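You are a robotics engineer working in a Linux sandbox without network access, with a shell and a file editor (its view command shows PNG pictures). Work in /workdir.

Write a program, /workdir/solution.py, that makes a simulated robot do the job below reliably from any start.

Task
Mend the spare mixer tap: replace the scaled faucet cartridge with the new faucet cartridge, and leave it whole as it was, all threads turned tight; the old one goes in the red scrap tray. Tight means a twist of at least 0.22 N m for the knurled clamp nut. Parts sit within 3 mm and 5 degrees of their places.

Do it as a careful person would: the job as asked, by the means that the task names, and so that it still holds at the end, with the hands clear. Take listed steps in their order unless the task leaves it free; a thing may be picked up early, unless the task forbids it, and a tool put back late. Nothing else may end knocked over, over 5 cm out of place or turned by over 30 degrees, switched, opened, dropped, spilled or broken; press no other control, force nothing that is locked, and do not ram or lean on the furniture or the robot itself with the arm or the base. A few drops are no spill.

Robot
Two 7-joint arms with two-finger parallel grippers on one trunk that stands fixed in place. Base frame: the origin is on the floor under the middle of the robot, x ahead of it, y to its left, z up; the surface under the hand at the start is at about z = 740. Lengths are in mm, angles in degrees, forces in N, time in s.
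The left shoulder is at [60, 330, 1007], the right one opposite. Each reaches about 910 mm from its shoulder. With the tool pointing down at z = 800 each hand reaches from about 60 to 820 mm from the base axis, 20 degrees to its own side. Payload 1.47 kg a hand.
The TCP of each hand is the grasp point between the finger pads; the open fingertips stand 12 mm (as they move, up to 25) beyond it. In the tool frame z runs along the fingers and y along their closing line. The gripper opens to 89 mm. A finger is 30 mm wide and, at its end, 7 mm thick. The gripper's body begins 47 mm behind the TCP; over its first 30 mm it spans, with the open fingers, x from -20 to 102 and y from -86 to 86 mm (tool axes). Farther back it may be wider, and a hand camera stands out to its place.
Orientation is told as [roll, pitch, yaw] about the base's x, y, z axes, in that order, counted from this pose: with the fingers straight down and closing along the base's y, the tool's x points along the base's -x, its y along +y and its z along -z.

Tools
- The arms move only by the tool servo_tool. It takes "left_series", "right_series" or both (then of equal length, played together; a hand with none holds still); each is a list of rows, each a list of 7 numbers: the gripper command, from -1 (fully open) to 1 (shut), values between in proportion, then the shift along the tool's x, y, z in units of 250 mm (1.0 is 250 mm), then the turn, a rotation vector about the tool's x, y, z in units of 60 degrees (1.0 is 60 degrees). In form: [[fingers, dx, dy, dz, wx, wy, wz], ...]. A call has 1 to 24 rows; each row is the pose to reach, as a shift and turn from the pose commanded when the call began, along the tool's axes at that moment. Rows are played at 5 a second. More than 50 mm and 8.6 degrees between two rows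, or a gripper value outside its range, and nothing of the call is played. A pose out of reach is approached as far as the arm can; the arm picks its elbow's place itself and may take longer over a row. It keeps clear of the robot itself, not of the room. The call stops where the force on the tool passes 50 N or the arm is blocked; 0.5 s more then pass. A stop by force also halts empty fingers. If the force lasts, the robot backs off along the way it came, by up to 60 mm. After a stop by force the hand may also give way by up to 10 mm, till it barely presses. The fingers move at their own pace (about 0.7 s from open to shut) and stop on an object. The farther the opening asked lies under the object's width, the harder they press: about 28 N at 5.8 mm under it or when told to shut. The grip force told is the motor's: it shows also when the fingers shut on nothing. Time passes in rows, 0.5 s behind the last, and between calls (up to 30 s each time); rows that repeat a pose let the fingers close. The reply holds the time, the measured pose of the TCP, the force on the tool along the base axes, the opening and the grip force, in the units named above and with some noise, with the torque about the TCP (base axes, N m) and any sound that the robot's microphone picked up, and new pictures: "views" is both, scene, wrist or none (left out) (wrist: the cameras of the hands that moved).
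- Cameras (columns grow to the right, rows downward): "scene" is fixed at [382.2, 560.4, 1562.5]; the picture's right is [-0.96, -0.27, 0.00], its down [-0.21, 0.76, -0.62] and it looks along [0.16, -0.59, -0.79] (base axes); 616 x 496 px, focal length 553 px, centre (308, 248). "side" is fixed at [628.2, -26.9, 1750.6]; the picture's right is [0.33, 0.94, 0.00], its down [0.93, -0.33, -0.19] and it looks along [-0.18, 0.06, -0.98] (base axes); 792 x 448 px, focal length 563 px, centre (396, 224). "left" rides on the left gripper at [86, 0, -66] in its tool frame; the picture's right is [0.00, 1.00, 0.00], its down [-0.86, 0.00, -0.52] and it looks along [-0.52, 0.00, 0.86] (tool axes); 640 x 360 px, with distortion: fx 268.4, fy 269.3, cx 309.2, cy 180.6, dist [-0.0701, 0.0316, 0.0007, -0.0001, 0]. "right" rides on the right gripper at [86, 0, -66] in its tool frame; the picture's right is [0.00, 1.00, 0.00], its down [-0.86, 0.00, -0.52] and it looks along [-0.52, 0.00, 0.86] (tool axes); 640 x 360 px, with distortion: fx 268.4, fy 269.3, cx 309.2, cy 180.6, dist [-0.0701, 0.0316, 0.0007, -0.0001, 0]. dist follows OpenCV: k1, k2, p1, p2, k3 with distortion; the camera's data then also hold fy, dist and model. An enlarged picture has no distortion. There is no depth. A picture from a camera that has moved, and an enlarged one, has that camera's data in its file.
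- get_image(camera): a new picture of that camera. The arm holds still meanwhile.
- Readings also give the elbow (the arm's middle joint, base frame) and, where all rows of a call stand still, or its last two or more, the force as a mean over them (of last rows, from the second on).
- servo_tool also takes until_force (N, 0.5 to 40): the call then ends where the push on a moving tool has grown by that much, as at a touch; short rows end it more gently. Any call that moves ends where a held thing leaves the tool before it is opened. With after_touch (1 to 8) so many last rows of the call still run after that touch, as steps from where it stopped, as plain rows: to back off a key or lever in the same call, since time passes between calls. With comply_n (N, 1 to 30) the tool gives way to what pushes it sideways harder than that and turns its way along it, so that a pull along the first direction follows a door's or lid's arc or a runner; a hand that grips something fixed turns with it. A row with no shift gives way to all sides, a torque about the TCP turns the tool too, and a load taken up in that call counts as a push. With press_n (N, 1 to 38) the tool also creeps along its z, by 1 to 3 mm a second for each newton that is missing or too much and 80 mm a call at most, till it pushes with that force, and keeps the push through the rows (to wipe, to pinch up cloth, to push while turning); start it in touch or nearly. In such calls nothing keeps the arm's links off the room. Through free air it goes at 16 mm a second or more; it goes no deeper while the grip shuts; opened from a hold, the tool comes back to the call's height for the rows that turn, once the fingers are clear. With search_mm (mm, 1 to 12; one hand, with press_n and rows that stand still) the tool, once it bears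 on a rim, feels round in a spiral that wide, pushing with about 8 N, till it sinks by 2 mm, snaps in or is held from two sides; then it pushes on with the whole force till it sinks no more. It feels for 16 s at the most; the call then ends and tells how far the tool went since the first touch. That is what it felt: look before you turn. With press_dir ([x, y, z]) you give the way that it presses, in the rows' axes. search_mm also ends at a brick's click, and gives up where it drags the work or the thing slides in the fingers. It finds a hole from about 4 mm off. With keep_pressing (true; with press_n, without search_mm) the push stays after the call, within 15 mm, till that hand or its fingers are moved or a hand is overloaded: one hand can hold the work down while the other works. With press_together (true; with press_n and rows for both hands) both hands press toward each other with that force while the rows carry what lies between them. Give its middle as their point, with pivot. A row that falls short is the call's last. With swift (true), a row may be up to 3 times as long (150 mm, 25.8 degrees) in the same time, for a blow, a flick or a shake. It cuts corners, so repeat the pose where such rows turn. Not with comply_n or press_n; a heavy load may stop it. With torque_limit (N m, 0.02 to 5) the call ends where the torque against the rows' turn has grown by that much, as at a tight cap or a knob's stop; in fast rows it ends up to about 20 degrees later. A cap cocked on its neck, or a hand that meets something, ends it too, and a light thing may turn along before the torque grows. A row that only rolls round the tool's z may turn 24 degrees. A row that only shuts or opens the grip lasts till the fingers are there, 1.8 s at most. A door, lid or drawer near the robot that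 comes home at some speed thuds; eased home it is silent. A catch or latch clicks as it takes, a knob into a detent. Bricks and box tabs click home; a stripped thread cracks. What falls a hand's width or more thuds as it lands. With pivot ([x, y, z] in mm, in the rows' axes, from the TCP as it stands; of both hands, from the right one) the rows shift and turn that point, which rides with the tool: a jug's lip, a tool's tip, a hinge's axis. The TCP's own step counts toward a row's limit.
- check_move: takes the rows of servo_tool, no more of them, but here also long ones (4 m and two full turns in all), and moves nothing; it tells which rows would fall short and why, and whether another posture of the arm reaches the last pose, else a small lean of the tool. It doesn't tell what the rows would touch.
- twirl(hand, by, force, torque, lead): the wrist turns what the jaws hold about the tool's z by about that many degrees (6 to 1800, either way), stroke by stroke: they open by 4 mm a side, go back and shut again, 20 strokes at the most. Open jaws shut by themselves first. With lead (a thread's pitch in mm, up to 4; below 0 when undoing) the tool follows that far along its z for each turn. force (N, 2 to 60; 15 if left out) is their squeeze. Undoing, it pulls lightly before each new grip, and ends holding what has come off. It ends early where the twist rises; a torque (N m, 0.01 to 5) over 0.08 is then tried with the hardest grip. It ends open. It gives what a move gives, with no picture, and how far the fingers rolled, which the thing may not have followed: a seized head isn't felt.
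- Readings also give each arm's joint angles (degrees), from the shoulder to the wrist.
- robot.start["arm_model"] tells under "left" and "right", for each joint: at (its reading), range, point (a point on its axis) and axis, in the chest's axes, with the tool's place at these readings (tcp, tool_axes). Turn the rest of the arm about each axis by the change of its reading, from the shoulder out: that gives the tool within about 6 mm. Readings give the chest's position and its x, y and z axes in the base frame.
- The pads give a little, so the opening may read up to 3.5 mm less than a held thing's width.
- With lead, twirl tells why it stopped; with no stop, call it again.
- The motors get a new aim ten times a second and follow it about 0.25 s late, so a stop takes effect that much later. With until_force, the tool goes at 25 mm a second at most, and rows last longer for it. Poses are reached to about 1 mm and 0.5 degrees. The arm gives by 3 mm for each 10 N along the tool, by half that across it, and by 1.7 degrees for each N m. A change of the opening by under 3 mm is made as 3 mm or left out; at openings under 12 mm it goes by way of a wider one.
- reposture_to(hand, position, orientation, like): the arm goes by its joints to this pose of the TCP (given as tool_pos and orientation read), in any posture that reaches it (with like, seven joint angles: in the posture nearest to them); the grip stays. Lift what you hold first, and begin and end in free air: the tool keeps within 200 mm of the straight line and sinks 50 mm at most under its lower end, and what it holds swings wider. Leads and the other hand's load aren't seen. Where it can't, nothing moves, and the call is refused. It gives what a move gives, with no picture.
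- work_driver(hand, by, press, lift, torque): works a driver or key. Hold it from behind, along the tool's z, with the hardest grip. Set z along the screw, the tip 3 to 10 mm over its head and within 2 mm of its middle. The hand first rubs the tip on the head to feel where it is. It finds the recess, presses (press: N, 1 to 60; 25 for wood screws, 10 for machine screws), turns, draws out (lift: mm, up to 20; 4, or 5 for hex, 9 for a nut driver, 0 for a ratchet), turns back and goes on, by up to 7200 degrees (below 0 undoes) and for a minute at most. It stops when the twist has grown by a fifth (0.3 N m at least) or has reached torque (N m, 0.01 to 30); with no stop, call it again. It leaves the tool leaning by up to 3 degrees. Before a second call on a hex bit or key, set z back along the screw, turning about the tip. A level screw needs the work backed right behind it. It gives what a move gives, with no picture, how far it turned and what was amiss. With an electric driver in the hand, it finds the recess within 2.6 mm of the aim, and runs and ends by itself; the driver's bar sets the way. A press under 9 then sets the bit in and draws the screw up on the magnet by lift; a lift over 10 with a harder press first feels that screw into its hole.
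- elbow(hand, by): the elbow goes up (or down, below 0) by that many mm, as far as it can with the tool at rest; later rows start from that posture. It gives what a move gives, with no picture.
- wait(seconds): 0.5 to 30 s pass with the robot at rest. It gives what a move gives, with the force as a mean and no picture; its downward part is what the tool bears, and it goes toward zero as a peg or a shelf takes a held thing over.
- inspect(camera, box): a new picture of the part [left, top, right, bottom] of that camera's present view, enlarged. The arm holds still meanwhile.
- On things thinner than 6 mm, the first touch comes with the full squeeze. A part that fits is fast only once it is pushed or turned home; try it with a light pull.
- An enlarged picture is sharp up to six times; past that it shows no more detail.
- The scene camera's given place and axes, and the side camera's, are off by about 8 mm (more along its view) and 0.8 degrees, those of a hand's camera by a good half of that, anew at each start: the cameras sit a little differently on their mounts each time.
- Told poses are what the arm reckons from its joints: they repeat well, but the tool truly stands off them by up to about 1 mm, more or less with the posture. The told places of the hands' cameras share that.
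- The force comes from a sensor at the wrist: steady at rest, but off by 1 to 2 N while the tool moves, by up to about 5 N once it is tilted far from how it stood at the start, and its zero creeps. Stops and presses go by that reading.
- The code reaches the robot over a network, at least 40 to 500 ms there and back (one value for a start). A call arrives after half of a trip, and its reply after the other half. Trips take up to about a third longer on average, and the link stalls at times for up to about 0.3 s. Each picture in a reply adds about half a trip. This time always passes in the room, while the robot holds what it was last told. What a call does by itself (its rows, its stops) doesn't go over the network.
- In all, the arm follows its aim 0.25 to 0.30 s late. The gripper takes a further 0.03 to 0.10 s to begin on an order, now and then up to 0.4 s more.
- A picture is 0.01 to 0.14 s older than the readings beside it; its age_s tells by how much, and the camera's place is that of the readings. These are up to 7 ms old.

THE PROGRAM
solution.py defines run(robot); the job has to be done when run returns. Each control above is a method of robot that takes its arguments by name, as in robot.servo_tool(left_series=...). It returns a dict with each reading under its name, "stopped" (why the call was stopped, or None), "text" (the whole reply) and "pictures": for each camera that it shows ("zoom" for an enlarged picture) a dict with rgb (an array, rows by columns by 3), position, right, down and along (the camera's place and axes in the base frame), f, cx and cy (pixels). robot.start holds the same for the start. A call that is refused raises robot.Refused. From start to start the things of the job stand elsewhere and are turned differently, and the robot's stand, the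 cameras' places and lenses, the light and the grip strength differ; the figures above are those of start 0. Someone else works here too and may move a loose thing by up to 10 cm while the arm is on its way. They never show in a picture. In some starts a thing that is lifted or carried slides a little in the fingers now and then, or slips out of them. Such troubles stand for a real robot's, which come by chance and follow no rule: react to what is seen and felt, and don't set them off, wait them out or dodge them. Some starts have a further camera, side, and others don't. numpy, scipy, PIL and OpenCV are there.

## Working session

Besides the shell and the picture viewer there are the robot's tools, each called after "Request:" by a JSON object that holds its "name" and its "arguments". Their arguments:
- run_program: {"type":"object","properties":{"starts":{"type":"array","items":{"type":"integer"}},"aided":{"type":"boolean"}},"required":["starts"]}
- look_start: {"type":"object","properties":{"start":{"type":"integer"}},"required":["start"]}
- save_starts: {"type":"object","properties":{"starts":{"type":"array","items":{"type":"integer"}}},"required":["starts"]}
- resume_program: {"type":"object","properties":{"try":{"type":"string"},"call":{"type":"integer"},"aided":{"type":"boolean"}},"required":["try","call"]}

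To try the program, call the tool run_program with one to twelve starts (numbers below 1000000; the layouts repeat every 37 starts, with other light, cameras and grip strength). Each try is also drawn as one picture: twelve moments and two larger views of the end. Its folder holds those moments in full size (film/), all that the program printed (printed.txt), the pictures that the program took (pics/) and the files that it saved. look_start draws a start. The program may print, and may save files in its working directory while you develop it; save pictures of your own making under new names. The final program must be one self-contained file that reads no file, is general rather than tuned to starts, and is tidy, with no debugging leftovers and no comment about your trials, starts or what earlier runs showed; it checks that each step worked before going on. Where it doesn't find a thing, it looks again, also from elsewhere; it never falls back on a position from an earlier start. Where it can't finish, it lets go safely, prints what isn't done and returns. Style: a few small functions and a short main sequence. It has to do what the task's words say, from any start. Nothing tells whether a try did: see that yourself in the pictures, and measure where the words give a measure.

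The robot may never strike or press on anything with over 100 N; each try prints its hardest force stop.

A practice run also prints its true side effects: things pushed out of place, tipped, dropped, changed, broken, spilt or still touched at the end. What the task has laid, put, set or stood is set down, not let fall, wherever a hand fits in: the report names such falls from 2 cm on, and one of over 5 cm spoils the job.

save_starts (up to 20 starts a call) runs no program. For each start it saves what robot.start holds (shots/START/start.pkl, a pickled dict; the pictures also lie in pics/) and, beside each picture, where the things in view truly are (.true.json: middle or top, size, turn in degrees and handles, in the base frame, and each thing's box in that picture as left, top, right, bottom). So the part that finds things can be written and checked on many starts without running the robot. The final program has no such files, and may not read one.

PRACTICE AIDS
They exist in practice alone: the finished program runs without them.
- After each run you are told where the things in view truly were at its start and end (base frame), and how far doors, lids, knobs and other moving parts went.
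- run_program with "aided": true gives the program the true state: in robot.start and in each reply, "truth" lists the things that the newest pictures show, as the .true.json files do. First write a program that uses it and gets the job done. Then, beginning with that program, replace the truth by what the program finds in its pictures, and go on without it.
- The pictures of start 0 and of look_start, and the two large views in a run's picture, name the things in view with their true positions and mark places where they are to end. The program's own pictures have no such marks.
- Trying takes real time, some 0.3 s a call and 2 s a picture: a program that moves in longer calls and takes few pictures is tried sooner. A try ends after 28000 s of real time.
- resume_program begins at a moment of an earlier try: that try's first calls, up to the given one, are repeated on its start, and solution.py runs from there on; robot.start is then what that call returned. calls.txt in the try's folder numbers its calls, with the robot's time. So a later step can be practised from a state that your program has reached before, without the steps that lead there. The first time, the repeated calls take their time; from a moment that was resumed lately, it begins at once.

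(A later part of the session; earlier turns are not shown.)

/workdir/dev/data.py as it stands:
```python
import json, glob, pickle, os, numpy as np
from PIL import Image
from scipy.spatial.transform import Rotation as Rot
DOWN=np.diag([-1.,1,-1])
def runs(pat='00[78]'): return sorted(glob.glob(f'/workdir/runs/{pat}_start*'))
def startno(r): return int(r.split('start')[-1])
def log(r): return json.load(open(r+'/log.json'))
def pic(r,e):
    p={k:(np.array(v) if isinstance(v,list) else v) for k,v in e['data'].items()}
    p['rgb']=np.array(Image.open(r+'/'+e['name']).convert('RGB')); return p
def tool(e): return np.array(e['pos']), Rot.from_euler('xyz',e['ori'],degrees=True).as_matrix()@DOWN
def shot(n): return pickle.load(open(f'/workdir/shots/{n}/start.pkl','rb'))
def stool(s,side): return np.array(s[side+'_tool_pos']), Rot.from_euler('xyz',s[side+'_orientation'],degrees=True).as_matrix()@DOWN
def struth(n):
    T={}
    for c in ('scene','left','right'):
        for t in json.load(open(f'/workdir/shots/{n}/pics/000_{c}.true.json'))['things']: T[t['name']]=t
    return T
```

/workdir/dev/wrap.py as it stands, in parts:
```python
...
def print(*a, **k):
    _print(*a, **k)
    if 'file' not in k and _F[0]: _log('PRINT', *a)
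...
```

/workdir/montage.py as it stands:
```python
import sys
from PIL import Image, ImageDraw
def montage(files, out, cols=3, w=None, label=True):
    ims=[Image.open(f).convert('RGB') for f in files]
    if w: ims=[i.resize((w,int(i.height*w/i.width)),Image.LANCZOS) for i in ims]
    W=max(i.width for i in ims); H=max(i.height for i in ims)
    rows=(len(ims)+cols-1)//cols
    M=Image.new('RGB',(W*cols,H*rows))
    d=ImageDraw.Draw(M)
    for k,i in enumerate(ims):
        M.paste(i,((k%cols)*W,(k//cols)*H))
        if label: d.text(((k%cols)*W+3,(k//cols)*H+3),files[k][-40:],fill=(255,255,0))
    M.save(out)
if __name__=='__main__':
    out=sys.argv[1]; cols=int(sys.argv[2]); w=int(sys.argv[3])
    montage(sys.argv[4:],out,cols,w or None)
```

```bash
cd /workdir && sed -n 800,1120p final.py
```

```text
    bench.locate(name)


def hand_over(bench, giver):
    """Turn a part that is held the wrong way so that its top faces the other hand, which takes it from there."""
    name, taker, held = giver.load, giver.other, giver.grasp
    ahead, side, top = turn(0, 5).T * [[1], [taker.sign], [1]]
    axes = axes_of(top, side) @ axes_of(held.axes[:, 0 if held.upright < -0.8 else 2], UP).T
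    pose = Pose(np.array([np.clip(bench.poses['mat'].at[0] - 40, 460, 505), 0, 1060]), axes)
    target = Pose(pose.place(PARTS[name].grip * UP), axes_of(ahead, side))
    giver.rise()
    giver.unfold(pose.at)
    giver.move(pose.then(held))
    taker.open_for(PARTS[name].width)
    taker.move(target.moved(220 * side), 6)
    taker.move(target.moved(50 * side))
    if taker.feel(target.at, 5) and norm(taker.pose.at - target.at) > 16:
        raise Miss('the other hand met something')
    taker.shut(name)
    taker.grasp = target.seen_from(pose)
    giver.let_go()
    giver.back_off(60)


def hover(bench):
    """Bring the worker over the tap. Where the fingers felt its axis is kept, unless the picture shows it moved."""
    felt = bench.poses['tap'].at
    if apart(bench.locate('tap').at, felt) < 5:
        bench.poses['tap'] = bench.poses['tap']._replace(at=felt)


def feel_top(bench, name):
    """Touch a part on the tap with the fingertips. Gives how far it stands over its seat."""
    hand, part = bench.worker, PARTS[name]
    hover(bench)
    seat = bench.seat(name)
    top = seat.place((part.height + fingertip(part.tips)) * UP)
    along_spout = [hand.over(top, seat.yaw + by) for by in (0, 180)]
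    hand.jaws(part.tips)
    hand.travel(min(along_spout, key=lambda pose: abs(hand.wrist(pose) + 120 * hand.sign)))
    seated = top + bench.seated.get(part.seat, -1) * UP
    hand.feel(seated - 7 * UP)
    if hand.pose.at[2] < seated[2] - 2.2:
        bench.on_tap.discard(name)
        raise Miss('it is not on the tap')
    return hand.pose.at[2] - top[2]


def regrip(bench, wrist):
    """Let the nut go, turn the wrist to an angle and take the nut again."""
    hand = bench.worker
    height = hand.pose.at[2]
    hand.let_go()
    hand.stroke(wrist - hand.wrist(hand.pose))
    hand.move(level(bench.poses['tap'].at, height, hand.pose.yaw))
    hand.shut('nut')


def unscrew(bench, risen):
    """Undo the nut stroke by stroke, till it follows a light pull."""
    hand, lead = bench.worker, PITCH * STROKE / 360
    for _ in range(9):
        if risen > PARTS['nut'].proud:
            height = hand.pose.at[2]
            hand.play([[0, 0, 3, 0, 0, 0]] * 3)
            if hand.pose.at[2] > height + 1.5 and hand.force[2] > -2.5:
                return
            hand.play([[0, 0, -3, 0, 0, 0]])
        regrip(bench, -STROKE / 2)
        hand.stroke(STROKE, lead)
        risen += lead
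    hand.let_go()
    raise Miss('it does not come undone')


def take_off(bench, name):
    """Take the topmost part off the tap."""
    hand, part = bench.worker, PARTS[name]
    height = feel_top(bench, name)
    seated = bench.seated.setdefault(part.seat, height)
    hand.back_off(4)
    hand.open_for(part.width)
    seat = bench.seat(name).moved(height * UP)
    if hand.feel(seat.place(part.grip * UP), 5) and hand.pose.at[2] > seat.at[2] + part.grip + 3:
        raise Miss('the fingers met something')
    quarter = 0 if name == 'lever' else -90 * np.sign(hand.wrist(hand.pose))
    grip(hand, name, level((0, 0), part.grip, hand.pose.yaw - seat.yaw), quarter)
    if quarter:
        bench.poses['tap'].at[:2] = hand.pose.at[:2]
    if name == 'nut':
        unscrew(bench, height - seated)
    start = hand.pose.at
    if hand.feel(start + min(40, CLEAR - start[2]) * UP, 25) or hand.force[2] < -5:
        hand.feel(start, 25)
        hand.let_go()
        raise Miss('it does not come off')
    bench.on_tap.discard(name)


def set_on(bench, name):
    """Lower the worker's load onto its seat. Where it meets a rim, feel for the way in. Then let go."""
    hand, part, seat = bench.worker, PARTS[name], bench.seat(name)
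    if name == 'nut' or (name == 'dome' and not hand.reaches(seat.then(hand.grasp))):
        seat = level(seat.at, seat.at[2], hand.over(seat.at).yaw - hand.grasp.yaw)
    nudge = (0, 0, 0, 0, 3, -3)[bench.failures % 6]
    target = seat.then(hand.grasp).then(level((nudge, 0), 0, nudge))
    hand.travel(hand.over(target.at, target.yaw))
    hand.heard = ''
    if not hand.feel(target.at - 10 * UP):
        raise Miss('the tap is not there')
    if hand.pose.at[2] > target.at[2] + part.proud + 3:
        hand.press(8, 5)
    rim, caught = target.at[2] + part.perch - 4, name in ('nut', 'dome')
    for _ in range(2):
        height = hand.pose.at[2]
        if height > rim:
            caught |= 'held from two sides' in hand.press(8, 3, search_mm=6)
        if hand.pose.at[2] > height - 3:
            break
    if hand.pose.at[2] > rim + 15 * caught:
        raise Miss('it does not go on')
    hand.let_go()
    bench.on_tap.add(name)


def tighten(hand):
    """Turn on by small steps while the twist on the resting wrist grows. Tells whether it is enough."""
    for step in range(16):
        hand.play([[0, 0, 0, 0, 0, -2.5]] * 4)
        if hand.twist > TIGHT or (step > 2 and hand.twist < 0.08) or hand.wrist(hand.pose) < -165:
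            break
    return hand.twist > 0.75 * TIGHT


def screw_on(bench, height):
    """Run the nut down stroke by stroke, slowly on the last half turn, and tighten it."""
    hand, turned = bench.worker, 0
    hand.back_off(4)
    hand.open_for(PARTS['nut'].width)
    hand.feel(bench.seat('nut').place((height + PARTS['nut'].grip) * UP), 5)
    thread = 360 * PARTS['nut'].proud / PITCH
    for _ in range(16):
        if not hand.load or hand.wrist(hand.pose) < 10 - STROKE / 2:
            regrip(bench, STROKE / 2)
        start = hand.wrist(hand.pose)
        by = start + STROKE / 2
        if not turned:
            stopped = hand.stroke(-by, press_n=4)
        elif turned + by < thread - 120:
            stopped = hand.stroke(-by, -PITCH * by / 360, torque_limit=0.5)
        else:
            stopped = hand.stroke(-min(by, 150), -PITCH * min(by, 150) / 360, 6.5, torque_limit=0.15)
        if stopped and tighten(hand):
            return hand.let_go()
        turned += start - hand.wrist(hand.pose)
    hand.let_go()
    raise Miss('it does not get tight')


def press_home(hand):
    """Push a part down with the fingertips till it is heard to snap in."""
    for force in (26, 34):
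        hand.press(force)
        hand.back_off(force)
        if 'snap' in hand.heard:
            return
    raise Miss('it does not snap in')


def lay_aside(bench, name, users):
    """See that a part lies on the mat, if it is on the tap or in a hand."""
    if name in bench.on_tap:
        take_off(bench, name)
    for hand in bench.hands:
        if hand.load == name:
            put_down(bench, hand, bench.free_spot(hand, {hand, *users}))


def fetch(bench, hand, name):
    """Get a loose part into a hand, the right way up. The other hand helps where it lies out of reach or the wrong way."""
    for _ in range(5):
        bench.eye = hand
        bench.locate(name)
        finder = bench.eye
        pick_up(bench, finder, name)
        fit_for_use = finder.grasp.upright > 0.8 or name == 'old'
        if fit_for_use and finder is hand:
            return
        if not fit_for_use and not hinders(finder.grasp):
            hand_over(bench, finder)
        lay_aside(bench, name, [hand])
    raise Miss('cannot get hold of it')


# ------------------------------------------------------------------------------------------------- steps

def survey(bench, name):
    """Find a thing in the first pictures, or look round for it."""
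    if bench.failures or not bench.spot([hand.first_view for hand in bench.hands], name):
        bench.locate(name)


def approach(bench, name):
    """Choose the hand that works at the tap: the right one, unless that is at the end of its reach."""
    bench.eye = min(bench.hands, key=lambda hand: max(apart(bench.poses[name].at, hand.shoulder), REACH - 25))
    bench.locate(name)
    bench.worker = bench.eye


def remove(bench, name):
    """Take a part off the tap, and see it lie on the mat."""
    lay_aside(bench, name, [])
    if name not in bench.poses:
        bench.locate(name)


def scrap(bench, name):
    """Take a part off the tap, and see it lie in the tray."""
    hand = min(bench.hands, key=lambda hand: apart(bench.poses['tray'].at, hand.shoulder))
    if apart(bench.poses['tray'].at, bench.worker.shoulder) < REACH:
        hand = bench.worker
    if name in bench.on_tap:
        take_off(bench, name)
    if hand.load != name:
        lay_aside(bench, name, [hand])
        if bench.failures and bench.covers('tray', bench.locate(name).place(middle_of(name))):
            return
        fetch(bench, hand, name)
    bench.eye = hand
    put_down(bench, hand, hand.laying(bench.locate('tray').at, MAT + 4))
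    if not bench.covers('tray', bench.poses[name].at):
        raise Miss('it is not in the tray')


def fit(bench, name):
    """Put a part on the tap, screw or press it home, and feel that it is as low as the one taken off."""
    hand, part = bench.worker, PARTS[name]
    seated = bench.seated[part.seat]
    if name not in bench.on_tap or bench.failures % 2 == 0:
        lay_aside(bench, name, [hand])
        if bench.failures and name in bench.poses:
            hover(bench)
        fetch(bench, hand, name)
        set_on(bench, name)
    height = feel_top(bench, name)
    if name != 'new' and height < seated + part.proud + 4:
        if name == 'nut':
            screw_on(bench, height)
        else:
            press_home(hand)
        height = feel_top(bench, name)
    if abs(height - seated) > 2.2:
        raise Miss('it is not down on its seat')


def persist(bench, step, name):
    """Try a step till it works."""
    bench.failures = 0
    while bench.failures < TRIES:
        try:
            return step(bench, name)
        except Miss as miss:
            bench.failures += 1
            print(f'{step.__name__} {name}: {miss}')
    raise Stuck(f'{TRIES} tries have failed')


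def withdraw(bench):
    """Set down whatever is held, and take the hands away."""
    for hand in sorted(bench.hands, key=lambda hand: not hand.load):
        try:
            if hand.load:
                put_down(bench, hand, bench.free_spot(hand, [hand]))
            hand.park()
        except (Miss, Stuck, hand.robot.Refused) as trouble:
            print(f'the {hand.side} hand could not withdraw: {trouble}')


def run(robot):
    bench = Bench(robot)
    steps = [(survey, 'mat'), (survey, 'tap'), (survey, 'tray'), (survey, 'new'), (approach, 'tap'),
             (remove, 'lever'), (remove, 'dome'), (remove, 'nut'), (scrap, 'old'),
             (fit, 'new'), (fit, 'nut'), (fit, 'dome'), (fit, 'lever')]
    try:
        while steps:
            persist(bench, *steps[0])
            steps.pop(0)
        print('The tap is mended.')
    except (Stuck, robot.Refused) as trouble:
        print(f'Stopped: {trouble}. Not done:', ', '.join(f'{step.__name__} {name}' for step, name in steps))
    withdraw(bench)
```

```bash
cd /workdir && ls runs | tail -20; ls runs/015_start1 | head; cat dev/plans.txt; cat dev/stage.py; cat dev/tr.py; cat dev/v.py; cat dev/wrap.py
```

```text
014_start24
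014_start25
014_start26
014_start27
014_start28
014_start29
014_start30
014_start31
015_start0
015_start1
015_start13
015_start15
015_start17
015_start2
015_start3
015_start4
015_start5
015_start6
015_start7
015_start9
calls.txt
film
film.png
log.json
p000.png
p001.png
p002.png
p003.png
p004.png
p005.png
{0:['lever off across .3','nut on across .9'],
 1:['lever off across .4','dome on across .85'],
 2:['lever off rise .5','nut on across .8'],
 3:['dome off across .15','lever on across .75'],
 4:['nut off across .15','lever on across .9'],
 5:['old off across .2','new on across .9'],
 6:['lever off across .45','nut off across .5'],
 7:['lever off across .2','new on across .75'],
 9:['dome off across .25','lever on across .6'],
 13:['old off across .1','dome on across .7'],
 15:['lever off shove -20,-105','nut on across .75'],
 17:['nut off across .3','lever on across .8']}
"""build solution.py = final + wrap + staged drops:  python stage.py"""
import sys; sys.path.insert(0,'/workdir/dev')
from data import *
PLANS=eval(open('/workdir/dev/plans.txt').read())
keyed={(*[round(v) for v in struth(n)['faucet dome']['centre'][:2]],round(struth(n)['new faucet cartridge']['centre'][0])):p for n,p in PLANS.items()}
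code='''

# ---- development experiment: open the fingers during a carry
_PLANS = %r
_DROPS, _move, _put = [], Hand.move, put_down
def _staged(self, target, within=1.2):
    names = [f.function for f in _inspect.stack(0)]
    way = target.at - self.pose.at
    for drop in _DROPS[:1]:
        name, phase, kind, share = drop.split()
        if self.load == name and ('set_on' in names) == (phase == 'on') and 'hand_over' not in names and (
                norm(way[:2]) > 60 if kind == 'across' else kind == 'rise' and way[2] > 6 and norm(way[:2]) < 5):
            _DROPS.pop(0)
            _move(self, self.pose.moved(float(share) * way, self.bearing(self.pose.at + float(share) * way) - self.bearing(self.pose.at)), 3); self.load = None
            self.jaws(self.width + 12); self.let_go(); print('DROPPED', drop)
            raise Miss('staged')
    return _move(self, target, within)
Hand.move = _staged
def put_down(bench, hand, pose):
    name = hand.load
    _put(bench, hand, pose)
    if _DROPS and _DROPS[0].split()[::2] == [name, 'shove']:
        x, y = map(float, _DROPS.pop(0).split()[3].split(','))
        pose = bench.poses[name]; middle = pose.place(middle_of(name)); goal = bench.poses['tap'].at + [x, y, 0]
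        if name == 'lever': middle = pose.place([12, 0, 10])
        way = (goal - middle) * [1, 1, 0]; far = norm(way); way /= far
        start = level(middle - 50 * way, MAT + 6 + fingertip(0), np.degrees(np.arctan2(-way[1], -way[0])))
        hand.jaws(0); hand.travel(start.moved(50 * UP), 3); hand.feel(start.at); hand.feel(start.at + (far + 18) * way, 4); hand.feel(hand.pose.at - 8 * way)
        print('SHOVED', name); bench.fallen.add(name); bench.locate(name)
_main = _run
def _run(robot):
    T = {t['name']: t for t in robot.start.get('truth') or []}
    if 'faucet dome' in T and 'new faucet cartridge' in T:
        key = np.array([*T['faucet dome']['centre'][:2], T['new faucet cartridge']['centre'][0]])
        _DROPS[:] = next((p for k, p in _PLANS.items() if abs(key - k).max() < 3), [])
    print('PLAN', _DROPS)
    return _main(robot)
''' % keyed
open('/workdir/solution.py','w').write(open('/workdir/final.py').read()+open('/workdir/dev/wrap.py').read()+code)
import sys,re
run=sys.argv[1]; t0=float(sys.argv[2]) if len(sys.argv)>2 else 0; t1=float(sys.argv[3]) if len(sys.argv)>3 else 1e9; pat=sys.argv[4] if len(sys.argv)>4 else ''
for l in open(f'/workdir/runs/{run}/trace.txt'):
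    m=re.match(r'\[([\d.]+)\]',l)
    if m and t0<=float(m[1])<=t1 and re.search(pat,l):
        if re.search(r'/view . p\d+.png \| *$',l): continue
        l=re.sub(r' J( -?\d+){7}','',l); l=re.sub(r' gf [\d.]+','',l); l=re.sub(r'O (\S+) (\S+) (\S+)',lambda m:'Y '+m[3] if abs(float(m[1]))<.7 and abs(float(m[2]))<.7 else m[0],l)
        l=re.sub(r'M \S+ \S+ (\S+)',lambda m:'Mz '+m[1] if abs(float(m[1]))>.07 else '',l); l=re.sub(r'(#\d+) (?:\w+/)*(\w+/\w+)',r'\1 \2',l)
        l=re.sub(r'F (\S+) (\S+) (\S+) ',lambda m:m[0] if max(abs(float(v)) for v in m.groups())>2 else '',l)
        l=re.sub(r'seated \{.*\}','',l); l=l.replace(' up 0.00 0.00 1.00','').replace('.0 ',' ').replace('until_force','uf')
        l=re.sub(r'stopped in row (\d+) \(\w+ hand\): (the )?',r'STOP\1 ',l); l=re.sub(r'force on the tool changed.*','force',l); l=re.sub(r'; the commanded.*','',l)
        print(l.rstrip()[:230])
"""helpers for runs >= 010"""
import sys; sys.path.insert(0,'/workdir'); sys.path.insert(0,'/workdir/dev')
from u import *
import final, functools
class R:
    def __init__(s,n): s.start=shot(n)
@functools.lru_cache(None)
def hand(n,side): return Hand(R(n),side)
def view(r,e,load=None):
    h=hand(startno(r),e['side']); h.pose=hpose(tool(e)); h.gap=e['gap']; h.load=None
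    v=h.view({'pictures':{e['side']:pic(r,e)}}); return v
def poses(r,e):
    T=e['truth']; st=struth(startno(r)); d=np.array(st['faucet dome']['centre'][:2])
    P={'mat':level(d-[60,0],MAT,0),'tap':level(d,MAT,180),'tray':level(d+[10,290],MAT,0)}
    for k in PARTS:
        if k in T and T[k][0][2]<800: P[k]=true_pose(k,T[k])
    return P
def bench(r,e):
    b=Bench.__new__(Bench); b.poses=poses(r,e); b.fallen=set(PARTS); b.on_tap=set(); b.needed=dict(FOUND); b.best=0; b.pushes=[]; return b
def warm(v): return cv2.applyColorMap(np.clip((v.warmth+.6)/2.4*255,0,255).astype(np.uint8),cv2.COLORMAP_TURBO)[...,::-1]


# ======================================================================= development logging (not in the final file)
import json as _json, inspect as _inspect, traceback as _tb
from PIL import Image as _Image
_SHORT = {'spare faucet lever': 'lever', 'faucet dome': 'dome', 'knurled clamp nut': 'nut', 'scaled faucet cartridge': 'old',
          'new faucet cartridge': 'new', 'spare mixer tap': 'tap', 'scrap': 'tray'}
_TRUE, _PICS, _NOW = {}, [], [0.0]
_F, _LIMIT = [None], 1100
def _log(*a):
    print(f'[{_NOW[0]:.1f}]', *a, file=_F[0], flush=True)
def _r(v, n=1): return ' '.join(f'{x:.{n}f}' for x in np.ravel(v))
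def _where():
    names = [f.function for f in _inspect.stack(0)[2:] if not f.function.startswith(('_', '<'))]
    return '/'.join(reversed([n for n in names if n not in ('play', 'persist', 'run', 'call')][:4]))
class _Robot:
    def __init__(s, robot):
        s.robot, s.start, s.Refused, s.n = robot, robot.start, robot.Refused, 0
        s.note(robot.start); s.last = robot.start
    def note(s, r):
        new = ''
        for t in r.get('truth') or []:
            n = _SHORT.get(t['name'])
            if n:
                v = (t.get('centre') or t['top'], t['yaw'], t.get('tilt', 0))
                if n not in _TRUE or np.abs(np.subtract(v[0], _TRUE[n][0])).max() > .4 or abs(v[1] - _TRUE[n][1]) > 1 or abs(v[2] - _TRUE[n][2]) > 1:
                    new += f' {n}:{_r(v[0])} y{v[1]:.0f} t{v[2]:.0f}'; _TRUE[n] = v
        return new
    def __getattr__(s, name):
        def call(**kw):
            where = _where(); s.n += 1
            if _NOW[0] > _LIMIT: raise TimeoutError('development time limit')
            try: r = getattr(s.robot, name)(**kw)
            except s.Refused as e:
                _log(where, name, 'REFUSED', e); raise
            if name == 'get_image':
                new = s.note(r); k = kw['camera']; p = r['pictures'][k]; f = f'p{len(_PICS):03d}.png'; _Image.fromarray(p['rgb']).save(f); l = s.last
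                _log(f'#{s.n}', where, k[0], f, '|', new)
                _PICS.append(dict(name=f, tag=where, side=k, pos=list(l[k + '_tool_pos']), ori=list(l[k + '_orientation']), gap=l[k + '_finger_gap'], truth=dict(_TRUE), time=l['time'],
                                  data={q: (v.tolist() if isinstance(v, np.ndarray) else v) for q, v in p.items() if q != 'rgb'}))
                _json.dump(_PICS, open('log.json', 'w'))
                return r
            if 'time' not in r:
                _log(where, name, r.get('text')); return r
            s.last = r
            _NOW[0] = r['time']; new = s.note(r)
            sides = [k for k in ('left', 'right') if k + '_series' in kw or kw.get('hand') == k or kw.get('camera') == k]
            ex = [l[:130] for l in r['text'].split('\n') if l and not l.startswith(('left_', 'right_', 'chest', 'time')) and 'joints allow' not in l]
            opts = ' '.join(f'{k}={v}' for k, v in kw.items() if not k.endswith('_series') and k not in ('camera', 'hand', 'position', 'orientation', 'like'))
            for k in sides:
                g = lambda q: r[k + '_' + q]
                _log(f'#{s.n}', where, k[0], len(kw.get(k + '_series', [])), opts, f'P {_r(g("tool_pos"))} O {_r(g("orientation"))} F {_r(g("force"))} M {_r(g("moment"), 2)} gap {g("finger_gap")} gf {g("gripper_force")} J {_r(g("joint angles"), 0)} |', new, *(ex if name != 'get_image' else []))
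            return r
        return call
def _trace(f, show):
    def _g(*a, **k):
        out = f(*a, **k); _log('  >', f.__name__, show(a, out)); return out
    _g.__name__ = f.__name__
    return _g
def _pose(p): return 'None' if p is None else f'{_r(p.at)} yaw {p.yaw:.1f} up {_r(p.axes[2], 2)}'
refine_ = refine
Bench.spot = _trace(Bench.spot, lambda a, o: f'{a[2]} {o} p{len(_PICS) - 1} ' + (f'{_pose(a[0].poses[a[2]])} s{max(v.match(pieces_of(a[2], a[0].poses[a[2]])) for v in a[1]):.2f}' if a[2] in a[0].poses else ''))
Bench.verify = _trace(Bench.verify, lambda a, o: f'{a[2]} p{len(_PICS) - 1} {_pose(o)}')
feel_top = _trace(feel_top, lambda a, o: f'{a[1]} {o:.1f} seated {a[0].seated} axis {_pose(a[0].poses["tap"])}')
turned_over = _trace(turned_over, lambda a, o: f'{a[3]} {o} {_pose(a[0].poses[a[3]])}')
push_clear = _trace(push_clear, lambda a, o: f'{a[2]} {o}')
find_lug = _trace(find_lug, lambda a, o: _pose(a[0].poses['new']))
_run, _print = run, print
def print(*a, **k):
    _print(*a, **k)
    if 'file' not in k and _F[0]: _log('PRINT', *a)
def run(robot):
    _F[0] = open('trace.txt', 'w')
    try: _run(_Robot(robot))
    except Exception:
        _log(_tb.format_exc()); _print(_tb.format_exc()[-600:])
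    _print('time', _NOW[0])
```

```bash
cd /workdir && for n in 1 2 3 5 6 7; do echo "=== $n"; cat runs/015_start$n/printed.txt | cut -c1-160 | head -40; done
```

```text
=== 1
PLAN ['lever off across .4', 'dome on across .85']
DROPPED lever off across .4
remove lever: staged
remove nut: the fingers are empty
fit lever: the fingers met something
fit lever: the fingers met something
fit lever: it had to be pushed clear
fit lever: it had to be pushed clear
The tap is mended.
time 652.7
=== 2
PLAN ['lever off rise .5', 'nut on across .8']
DROPPED lever off rise .5
remove lever: staged
remove lever: cannot see the lever
DROPPED nut on across .8
fit nut: staged
fit nut: cannot see the nut
fit nut: it is not on the tap
fit nut: it had to be pushed clear
fit nut: it had to be pushed clear
fit nut: it is not where it was
fit nut: it is not where it was
fit nut: it is not where it was
fit nut: it is not where it was
fit nut: the grip is not right
fit nut: it had to be pushed clear
fit nut: there is no room to take it
fit nut: there is no room to take it
fit nut: there is no room to take it
fit nut: there is no room to take it
Stopped: 15 tries have failed. Not done: fit nut, fit dome, fit lever
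time 762.6
=== 3
PLAN ['dome off across .15', 'lever on across .75']
DROPPED dome off across .15
remove dome: staged
remove dome: cannot see the dome
remove dome: it is not on the tap
scrap old: the fingers are empty
fit dome: there is no room to take it
fit dome: there is no room to take it
fit dome: there is no room to take it
fit dome: there is no room to take it
fit dome: there is no room to take it
fit dome: there is no room to take it
fit dome: there is no room to take it
fit dome: there is no room to take it
fit dome: there is no room to take it
fit dome: there is no room to take it
fit dome: there is no room to take it
fit dome: there is no room to take it
fit dome: there is no room to take it
fit dome: there is no room to take it
fit dome: there is no room to take it
Stopped: 15 tries have failed. Not done: fit dome, fit lever
time 602.6
=== 5
PLAN ['old off across .2', 'new on across .9']
DROPPED old off across .2
scrap old: staged
scrap old: cannot see the old
scrap old: it is not on the tap
scrap old: cannot see the old
scrap old: it is not on the tap
scrap old: cannot see the old
scrap old: it is not on the tap
scrap old: cannot see the old
scrap old: it is not on the tap
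scrap old: cannot see the old
scrap old: it is not on the tap
scrap old: cannot see the old
scrap old: it is not on the tap
scrap old: cannot see the old
scrap old: it is not on the tap
Stopped: 15 tries have failed. Not done: scrap old, fit new, fit nut, fit dome, fit lever
time 547.8
=== 6
PLAN ['lever off across .45', 'nut off across .5']
DROPPED lever off across .45
remove lever: staged
DROPPED nut off across .5
remove nut: staged
fit lever: it is not where it was
fit lever: it is not where it was
fit lever: it is not where it was
fit lever: it is not where it was
fit lever: it is not where it was
fit lever: it is not where it was
fit lever: it is not where it was
fit lever: it is not where it was
fit lever: it is not where it was
fit lever: it is not where it was
fit lever: it is not where it was
fit lever: it is not where it was
fit lever: it is not where it was
fit lever: it is not where it was
fit lever: it is not where it was
Stopped: 15 tries have failed. Not done: fit lever
time 962.1
=== 7
PLAN ['lever off across .2', 'new on across .75']
DROPPED lever off across .2
remove lever: staged
remove lever: cannot see the lever
remove lever: it is not on the tap
remove lever: cannot see the lever
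remove lever: it is not on the tap
remove lever: cannot see the lever
remove lever: it is not on the tap
scrap old: the fingers are empty
fit lever: there is no room to take it
fit lever: there is no room to take it
fit lever: there is no room to take it
fit lever: there is no room to take it
fit lever: there is no room to take it
fit lever: there is no room to take it
fit lever: there is no room to take it
fit lever: there is no room to take it
fit lever: there is no room to take it
fit lever: there is no room to take it
fit lever: there is no room to take it
fit lever: there is no room to take it
fit lever: there is no room to take it
fit lever: there is no room to take it
fit lever: there is no room to take it
Stopped: 15 tries have failed. Not done: fit lever
time 765.1
```

```bash
cd /workdir && for n in 2 3 5 6 7 1; do ls runs/015_start$n/film | tail -3 | tr '\n' ' '; echo; done; python dev/tr.py 015_start6 540 640 | head -70
```

```text
09_583s.png 10_682s.png 11_763s.png 
09_374s.png 10_494s.png 11_603s.png 
09_360s.png 10_448s.png 11_548s.png 
09_719s.png 10_844s.png 11_962s.png 
09_528s.png 10_694s.png 11_765s.png 
09_441s.png 10_613s.png 11_653s.png 
[542.5] #249 travel/stroke l 8  P 657.8 30.2 970.1 Y 3.1  gap 80.6 |
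[542.5]   > spot tap True p35 657.5 31.3 748 yaw 179.2 s0.95
[545.1] #251 feel_top/jaws l 1  P 657.6 30.1 969.9 Y 3.4  gap 23.9 |
[546.5] #252 travel/move l 2  P 657.5 31 970.1 Y -0.9  gap 23.9 |
[551.0] #253 feel_top/feel l 17 uf=4 P 658.4 30.2 911.5 Y -0.9  gap 23.6 |  STOP17 force
[551.0]   > feel_top dome 1.4  axis 657.6 30.7 748 yaw 179.2
[554.0] #254 press_home/press l 10 press_n=26 P 659.2 29.1 910 O 0 -0.9 -0.6 F -7.4 2.8 26  gap 23.2 |  new:660 31 868 y-91 t0 dome:658 30 869 y-91 t0 tap:623 30 807 y-90 t0 heard: snap
[555.5] #255 press_home/back_off l 2  P 657.4 30.7 912.8 Y -0.7  gap 25.1 |  STOP2 held thing left the tool
[557.1] #256 travel/move l 3  P 657.4 30.4 970.7 Y 3.4  gap 25.1 |
[557.1]   > spot tap True p36 657.4 31.1 748 yaw 179.2 s0.95
[559.4] #258 travel/move l 2  P 657.3 30.4 968.8 Y -0.6  gap 25.1 |
[560.9] #259 travel/move l 2  P 658.2 30.9 970.1 Y -1.1  gap 25.1 |
[565.4] #260 feel_top/feel l 17 uf=4 P 657.4 30.7 910.3 Y -1.1  gap 25.1 |  STOP17 force
[565.4]   > feel_top dome 0.2  axis 657.6 30.7 748 yaw 179.2
[567.0] #261 rise/move l 3  P 656.9 31.4 969.9 Y -1.1  gap 25.1 |
[569.3] #262 travel/move l 6  P 659.2 164 970.1 Y 14.8  gap 25.1 |
[569.3]   > spot lever True p37 660.1 163.7 765.5 yaw 9.5 up 0.00 1.00 0.00 s0.60
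[573.4] #264 open_for/jaws l 1  P 659.3 163.6 970.1 Y 14.7  gap 61.2 |
[576.9] #265 travel/stroke l 12  P 659.1 163.1 970.1 Y -80.9  gap 61.2 |
[579.1] #266 travel/move l 6  P 660.8 169.1 826.1 Y -80.5  gap 61.2 |
[579.1]   > verify lever p38 660 164.6 765.5 yaw 11.5 up 0.00 1.00 0.00
[579.1]   > turned_over lever False 660 164.6 765.5 yaw 11.5 up 0.00 1.00 0.00
[581.4] #268 pick_up/move l 2  P 657.9 169.2 826.4 Y -78.8  gap 61.2 |
[584.9] #269 pick_up/feel l 12 uf=5 P 659.1 169.9 781.6 Y -78.8  gap 61.2 |
[584.9] PRINT fit lever: it is not where it was
[588.3] #271 rise/move l 7  P 660 170.1 970.4 Y -78.7  gap 61.2 |
[591.7] #272 travel/stroke l 12  P 659.5 170 969.2 Y 14.9  gap 61.2 |
[593.9] #273 travel/move l 6  P 658.8 30.2 971.1 Y 3.7  gap 61.2 |
[593.9]   > spot tap True p40 657.5 31.2 748 yaw 179.2 s0.95
[597.0] #275 travel/move l 6  P 660.3 165 969.6 Y 14.5  gap 61.2 |
[597.0]   > spot lever True p41 659.3 164.3 765.5 yaw 9.5 up 0.00 1.00 0.00 s0.59
[603.1] #277 travel/stroke l 12  P 660.1 164.7 969.2 Y -80.5  gap 61.2 |
[605.4] #278 travel/move l 6  P 658.3 168.2 826.5 Y -80.7  gap 61.2 |
[605.4]   > verify lever p42 661.3 165.6 765.5 yaw 10.5 up 0.00 1.00 0.00
[605.4]   > turned_over lever False 661.3 165.6 765.5 yaw 10.5 up 0.00 1.00 0.00
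[607.7] #280 pick_up/move l 2  P 660.7 171.1 826.6 Y -79.7  gap 61.2 |
[611.1] #281 pick_up/feel l 12 uf=5 P 659.8 170.9 780.9 Y -79.7  gap 61.2 |
[611.1] PRINT fit lever: it is not where it was
[614.6] #283 rise/move l 7  P 660.1 170.3 970.7 Y -79.7  gap 61.2 |
[618.2] #284 travel/stroke l 12  P 660.3 170.4 970.4 Y 15.2  gap 61.2 |
[620.8] #285 travel/move l 6  P 658.2 30.8 970.7 Y 3.4  gap 61.2 |
[620.8]   > spot tap True p44 657.2 31.5 748 yaw 179.2 s0.95
[624.0] #287 travel/move l 6  P 660.9 165.5 968.8 Y 14.8  gap 61.2 |
[624.0]   > spot lever True p45 660.5 164 765.5 yaw 9.8 up 0.00 1.00 0.00 s0.59
[629.8] #289 travel/stroke l 12  P 661.1 165.3 969 Y -80.5  gap 61.2 |
[632.0] #290 travel/move l 6  P 659.6 169.4 825.9 Y -80.2  gap 61.2 |
[632.0]   > verify lever p46 661 165.6 765.5 yaw 11.8 up 0.00 1.00 0.00
[632.0]   > turned_over lever False 661 165.6 765.5 yaw 11.8 up 0.00 1.00 0.00
[634.3] #292 pick_up/move l 2  P 660.5 170.5 826.3 Y -78.5  gap 61.2 |
[637.8] #293 pick_up/feel l 12 uf=5 P 659.5 170.5 781.4 Y -78.5  gap 61.2 |
[637.8] PRINT fit lever: it is not where it was
```

View /workdir/runs/015_start6/film.png

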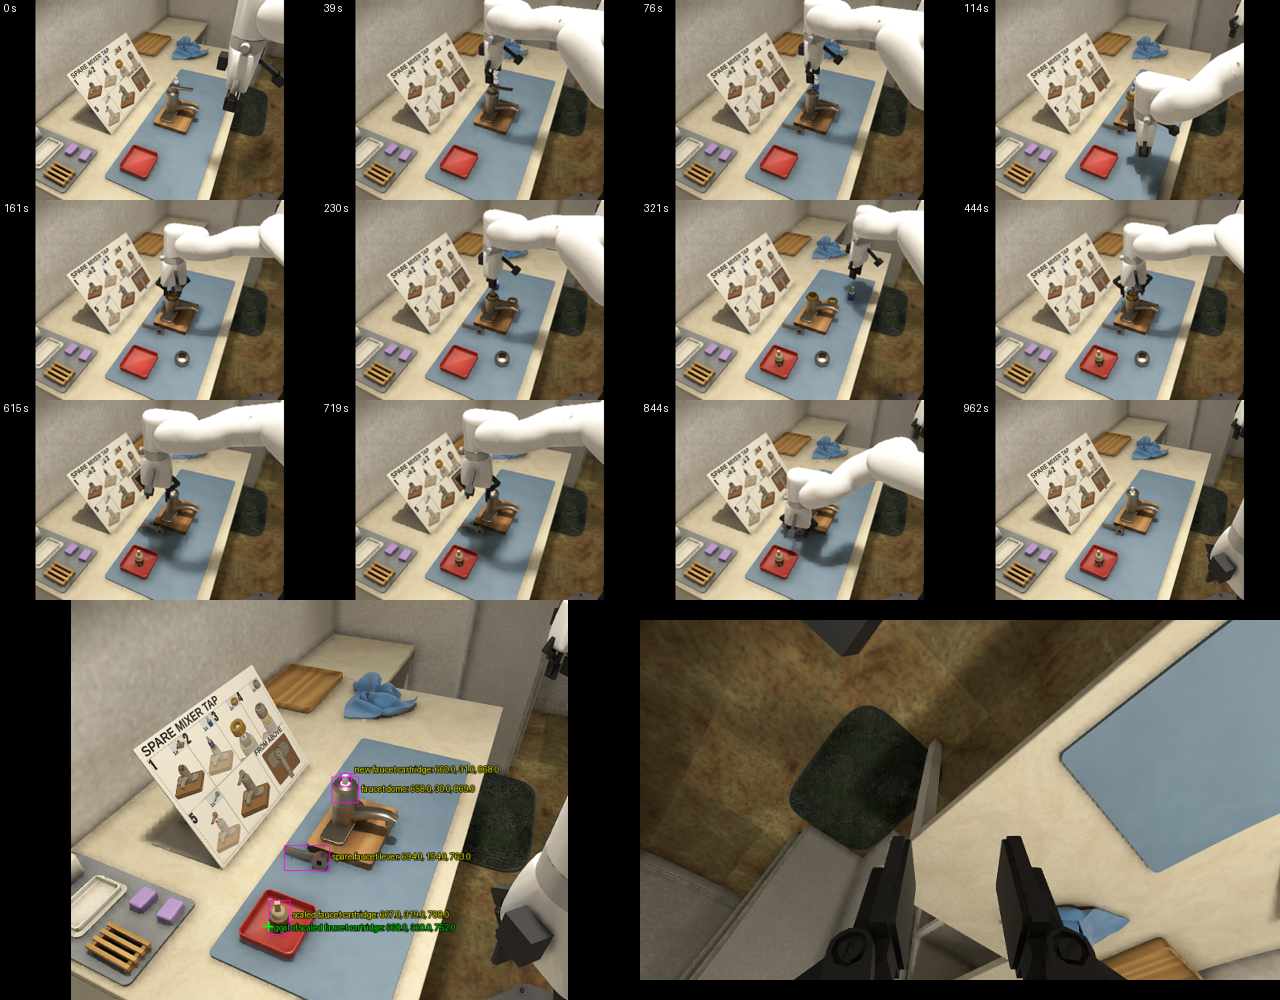

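```bash
cd /workdir && cat dev/u.py | head -80; cat dev/v10.py; python montage.py tmp/m.png 2 640 runs/015_start6/p037.png runs/015_start6/p038.png runs/015_start6/p039.png runs/015_start6/p043.png
```

```text
import sys; sys.path.insert(0,'/workdir')
from final import *
from data import *
import time
FL=np.diag([1.,-1,-1])
def hpose(pr): return Pose(pr[0],pr[1]@FL)
H=dict(lever=31,dome=33,nut=16,old=72,new=72)
def true_pose(name,t):
    c,yaw,tilt=t; c=np.array(c,float)
    if name=='tap': return level(c[:2]+35*np.array([-np.sin(np.radians(yaw)),np.cos(np.radians(yaw))]),MAT,yaw-90)
    if name=='tray': return level(c,MAT,yaw)
    if name=='lever':
        A=turn(yaw-90,tilt); return Pose(c-A@[33.7,0,15.5],A)
    A=turn(yaw+90,tilt); return Pose(c-A@[0,0,H[name]/2],A)
def overlay(v,pieces,size=320,warm=False,draw=True):
    pts=v.project(np.vstack([p for _,p in pieces])); c=(pts.min(0)+pts.max(0))/2; h=np.ptp(pts,axis=0).max()*.62; k=size/2/h
    A=np.array([[k,0,size/2-k*c[0]],[0,k,size/2-k*c[1]]])
    src=cv2.applyColorMap(np.clip((v.warmth+.6)/2.4*255,0,255).astype(np.uint8),cv2.COLORMAP_TURBO)[...,::-1] if warm else (255*(v.rgb/255.)**.6).astype(np.uint8)
    im=cv2.warpAffine(np.ascontiguousarray(src),A,(size,size),flags=cv2.INTER_LINEAR)
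    for _,p in pieces*draw:
        cv2.polylines(im,[cv2.convexHull(np.round((v.project(p)*k+A[:,2])*16).astype(np.int32))],True,(255,0,255),1,cv2.LINE_AA,4)
    return im
def sheet(tiles,cols,out='/workdir/tmp/m.png'):
    tiles=tiles+[tiles[0]*0]*(-len(tiles)%cols)
    Image.fromarray(np.vstack([np.hstack(tiles[i:i+cols]) for i in range(0,len(tiles),cols)])).save(out)
OFF={1:(-1.3,.2),10:(-1,.6),11:(-1,-1.1),12:(-.7,-.3),14:(0,.3),18:(2.1,-.2),2:(.4,-.5),4:(1.8,.2),6:(-1.8,.1),7:(1.1,1.1),8:(-.2,-.8),9:(-1,-.7)}
from v import *
tiles=[]
for r,name,pics in (('013_start17','lever',(38,41)),('013_start6','lever',range(7,18)),('013_start7','lever',range(2,13))):
    r='/workdir/runs/'+r; L=log(r)
    for i in pics:
        e=L[i]; b=bench(r,e); b.poses.pop(name,None); v=view(r,e); b.screen(v,name); t=time.time()
        p,s=search(v,name,lambda at:b.floor(name,at),RESTS[name])
        if p:
            im=overlay(v,pieces_of(name,p),200); cv2.putText(im,f'{r[-7:]} {i} {s:.2f}',(2,12),0,.45,(255,255,0)); tiles.append(im)
sheet(tiles,8)
```

View /workdir/tmp/m.png

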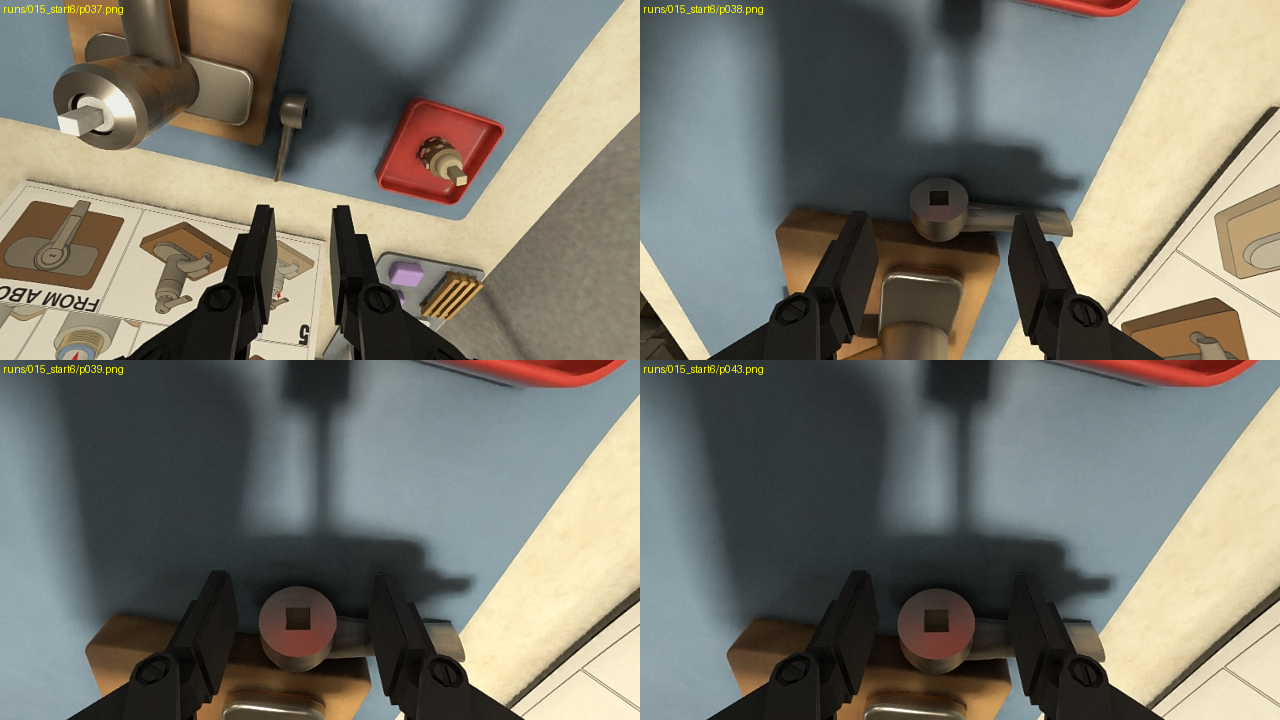

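```bash
cd /workdir && for n in 3 7 2; do echo == $n; python dev/tr.py 015_start$n 0 9999 'spot (dome|lever|nut)|push_clear|PRINT' | tail -12 | cut -c1-200; done; python - <<'E'
import json
for n in (3,7,2,5):
    L=json.load(open(f'/workdir/runs/015_start{n}/log.json')); print(n,len(L),L[-1]['name'],L[-1]['tag'],L[-1]['truth'])
E
```

```text
== 3
[574.7]   > push_clear dome False
[574.7] PRINT fit dome: there is no room to take it
[581.7]   > spot dome True p67 716.7 -76.9 775 yaw -17 up -1.00 -0.00 0.00 s0.41
[581.7]   > push_clear dome False
[581.7] PRINT fit dome: there is no room to take it
[588.5]   > spot dome True p69 716.7 -76.3 775 yaw -17 up -1.00 -0.00 0.00 s0.41
[588.5]   > push_clear dome False
[588.5] PRINT fit dome: there is no room to take it
[595.4]   > spot dome True p71 716.4 -77.4 775 yaw -15 up -1.00 -0.00 0.00 s0.41
[595.4]   > push_clear dome False
[595.4] PRINT fit dome: there is no room to take it
[595.4] PRINT Stopped: 15 tries have failed. Not done: fit dome, fit lever
== 7
[739.1]   > push_clear lever False
[739.1] PRINT fit lever: there is no room to take it
[745.5]   > spot lever True p100 683.3 -172 774.7 yaw 160 up 0.05 0.00 -1.00 s0.39
[745.5]   > push_clear lever False
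[745.5] PRINT fit lever: there is no room to take it
[751.9]   > spot lever True p102 683.1 -171.9 774.7 yaw 160 up 0.05 0.00 -1.00 s0.39
[751.9]   > push_clear lever False
[751.9] PRINT fit lever: there is no room to take it
[758.2]   > spot lever True p104 683.3 -171.7 774.7 yaw 159 up 0.05 0.00 -1.00 s0.39
[758.2]   > push_clear lever False
[758.2] PRINT fit lever: there is no room to take it
[758.2] PRINT Stopped: 15 tries have failed. Not done: fit lever
== 2
[733.8]   > push_clear nut False
[733.8] PRINT fit nut: there is no room to take it
[741.2]   > spot nut True p90 504.1 -171.1 764 yaw 0 up -0.00 0.00 -1.00 s0.62
[741.2]   > push_clear nut False
[741.2] PRINT fit nut: there is no room to take it
[748.9]   > spot nut True p92 504.6 -170.6 764 yaw 0 up -0.00 0.00 -1.00 s0.62
[748.9]   > push_clear nut False
[748.9] PRINT fit nut: there is no room to take it
[756.3]   > spot nut True p94 503.9 -171 764 yaw 0 up -0.00 0.00 -1.00 s0.61
[756.3]   > push_clear nut False
[756.3] PRINT fit nut: there is no room to take it
[756.3] PRINT Stopped: 15 tries have failed. Not done: fit nut, fit dome, fit lever
3 72 p071.png fetch/locate/look/view {'new': [[660.0, -171.0, 868.0], -90.0, 0], 'dome': [[731.0, -78.0, 775.0], 61.0, 96], 'lever': [[672.0, -493.0, 757.0], -135.0, 19], 'tray': [[668.0, 120.0, 752.0], -90.0, 0], 'tap': [[623.0, -170.0, 807.0], -90.0, 0], 'nut': [[658.0, -170.0, 863.0], 102.0, 0], 'old': [[668.0, 117.0, 788.0], -169.0, 0]}
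7 105 p104.png fetch/locate/look/view {'new': [[610.0, -120.0, 868.0], -90.0, 1], 'dome': [[608.0, -120.0, 869.0], -89.0, 0], 'lever': [[718.0, -164.0, 771.0], -79.0, 157], 'tray': [[618.0, 170.0, 752.0], -90.0, 0], 'tap': [[573.0, -120.0, 807.0], -90.0, 0], 'nut': [[608.0, -120.0, 863.0], 94.0, 0], 'old': [[618.0, 167.0, 788.0], -166.0, 0]}
2 95 p094.png fetch/locate/look/view {'new': [[609.0, -120.0, 868.0], -88.0, 0], 'dome': [[499.0, 58.0, 764.0], 11.0, 0], 'lever': [[560.0, -479.0, 757.0], -139.0, 20], 'tray': [[618.0, 170.0, 752.0], -90.0, 0], 'tap': [[573.0, -120.0, 807.0], -90.0, 0], 'nut': [[499.0, -169.0, 772.0], 111.0, 52], 'old': [[620.0, 171.0, 788.0], -76.0, 0]}
5 92 p091.png hover/locate/look/view {'new': [[622.0, -323.0, 784.0], 134.0, 0], 'dome': [[480.0, -302.0, 764.0], -26.0, 0], 'lever': [[539.0, -421.0, 757.0], -130.0, 18], 'tray': [[618.0, 170.0, 752.0], -90.0, 0], 'tap': [[573.0, -120.0, 807.0], -90.0, 0], 'nut': [[500.0, 58.0, 756.0], 48.0, 0], 'old': [[533.0, -58.0, 787.0], 97.0, 90]}
```

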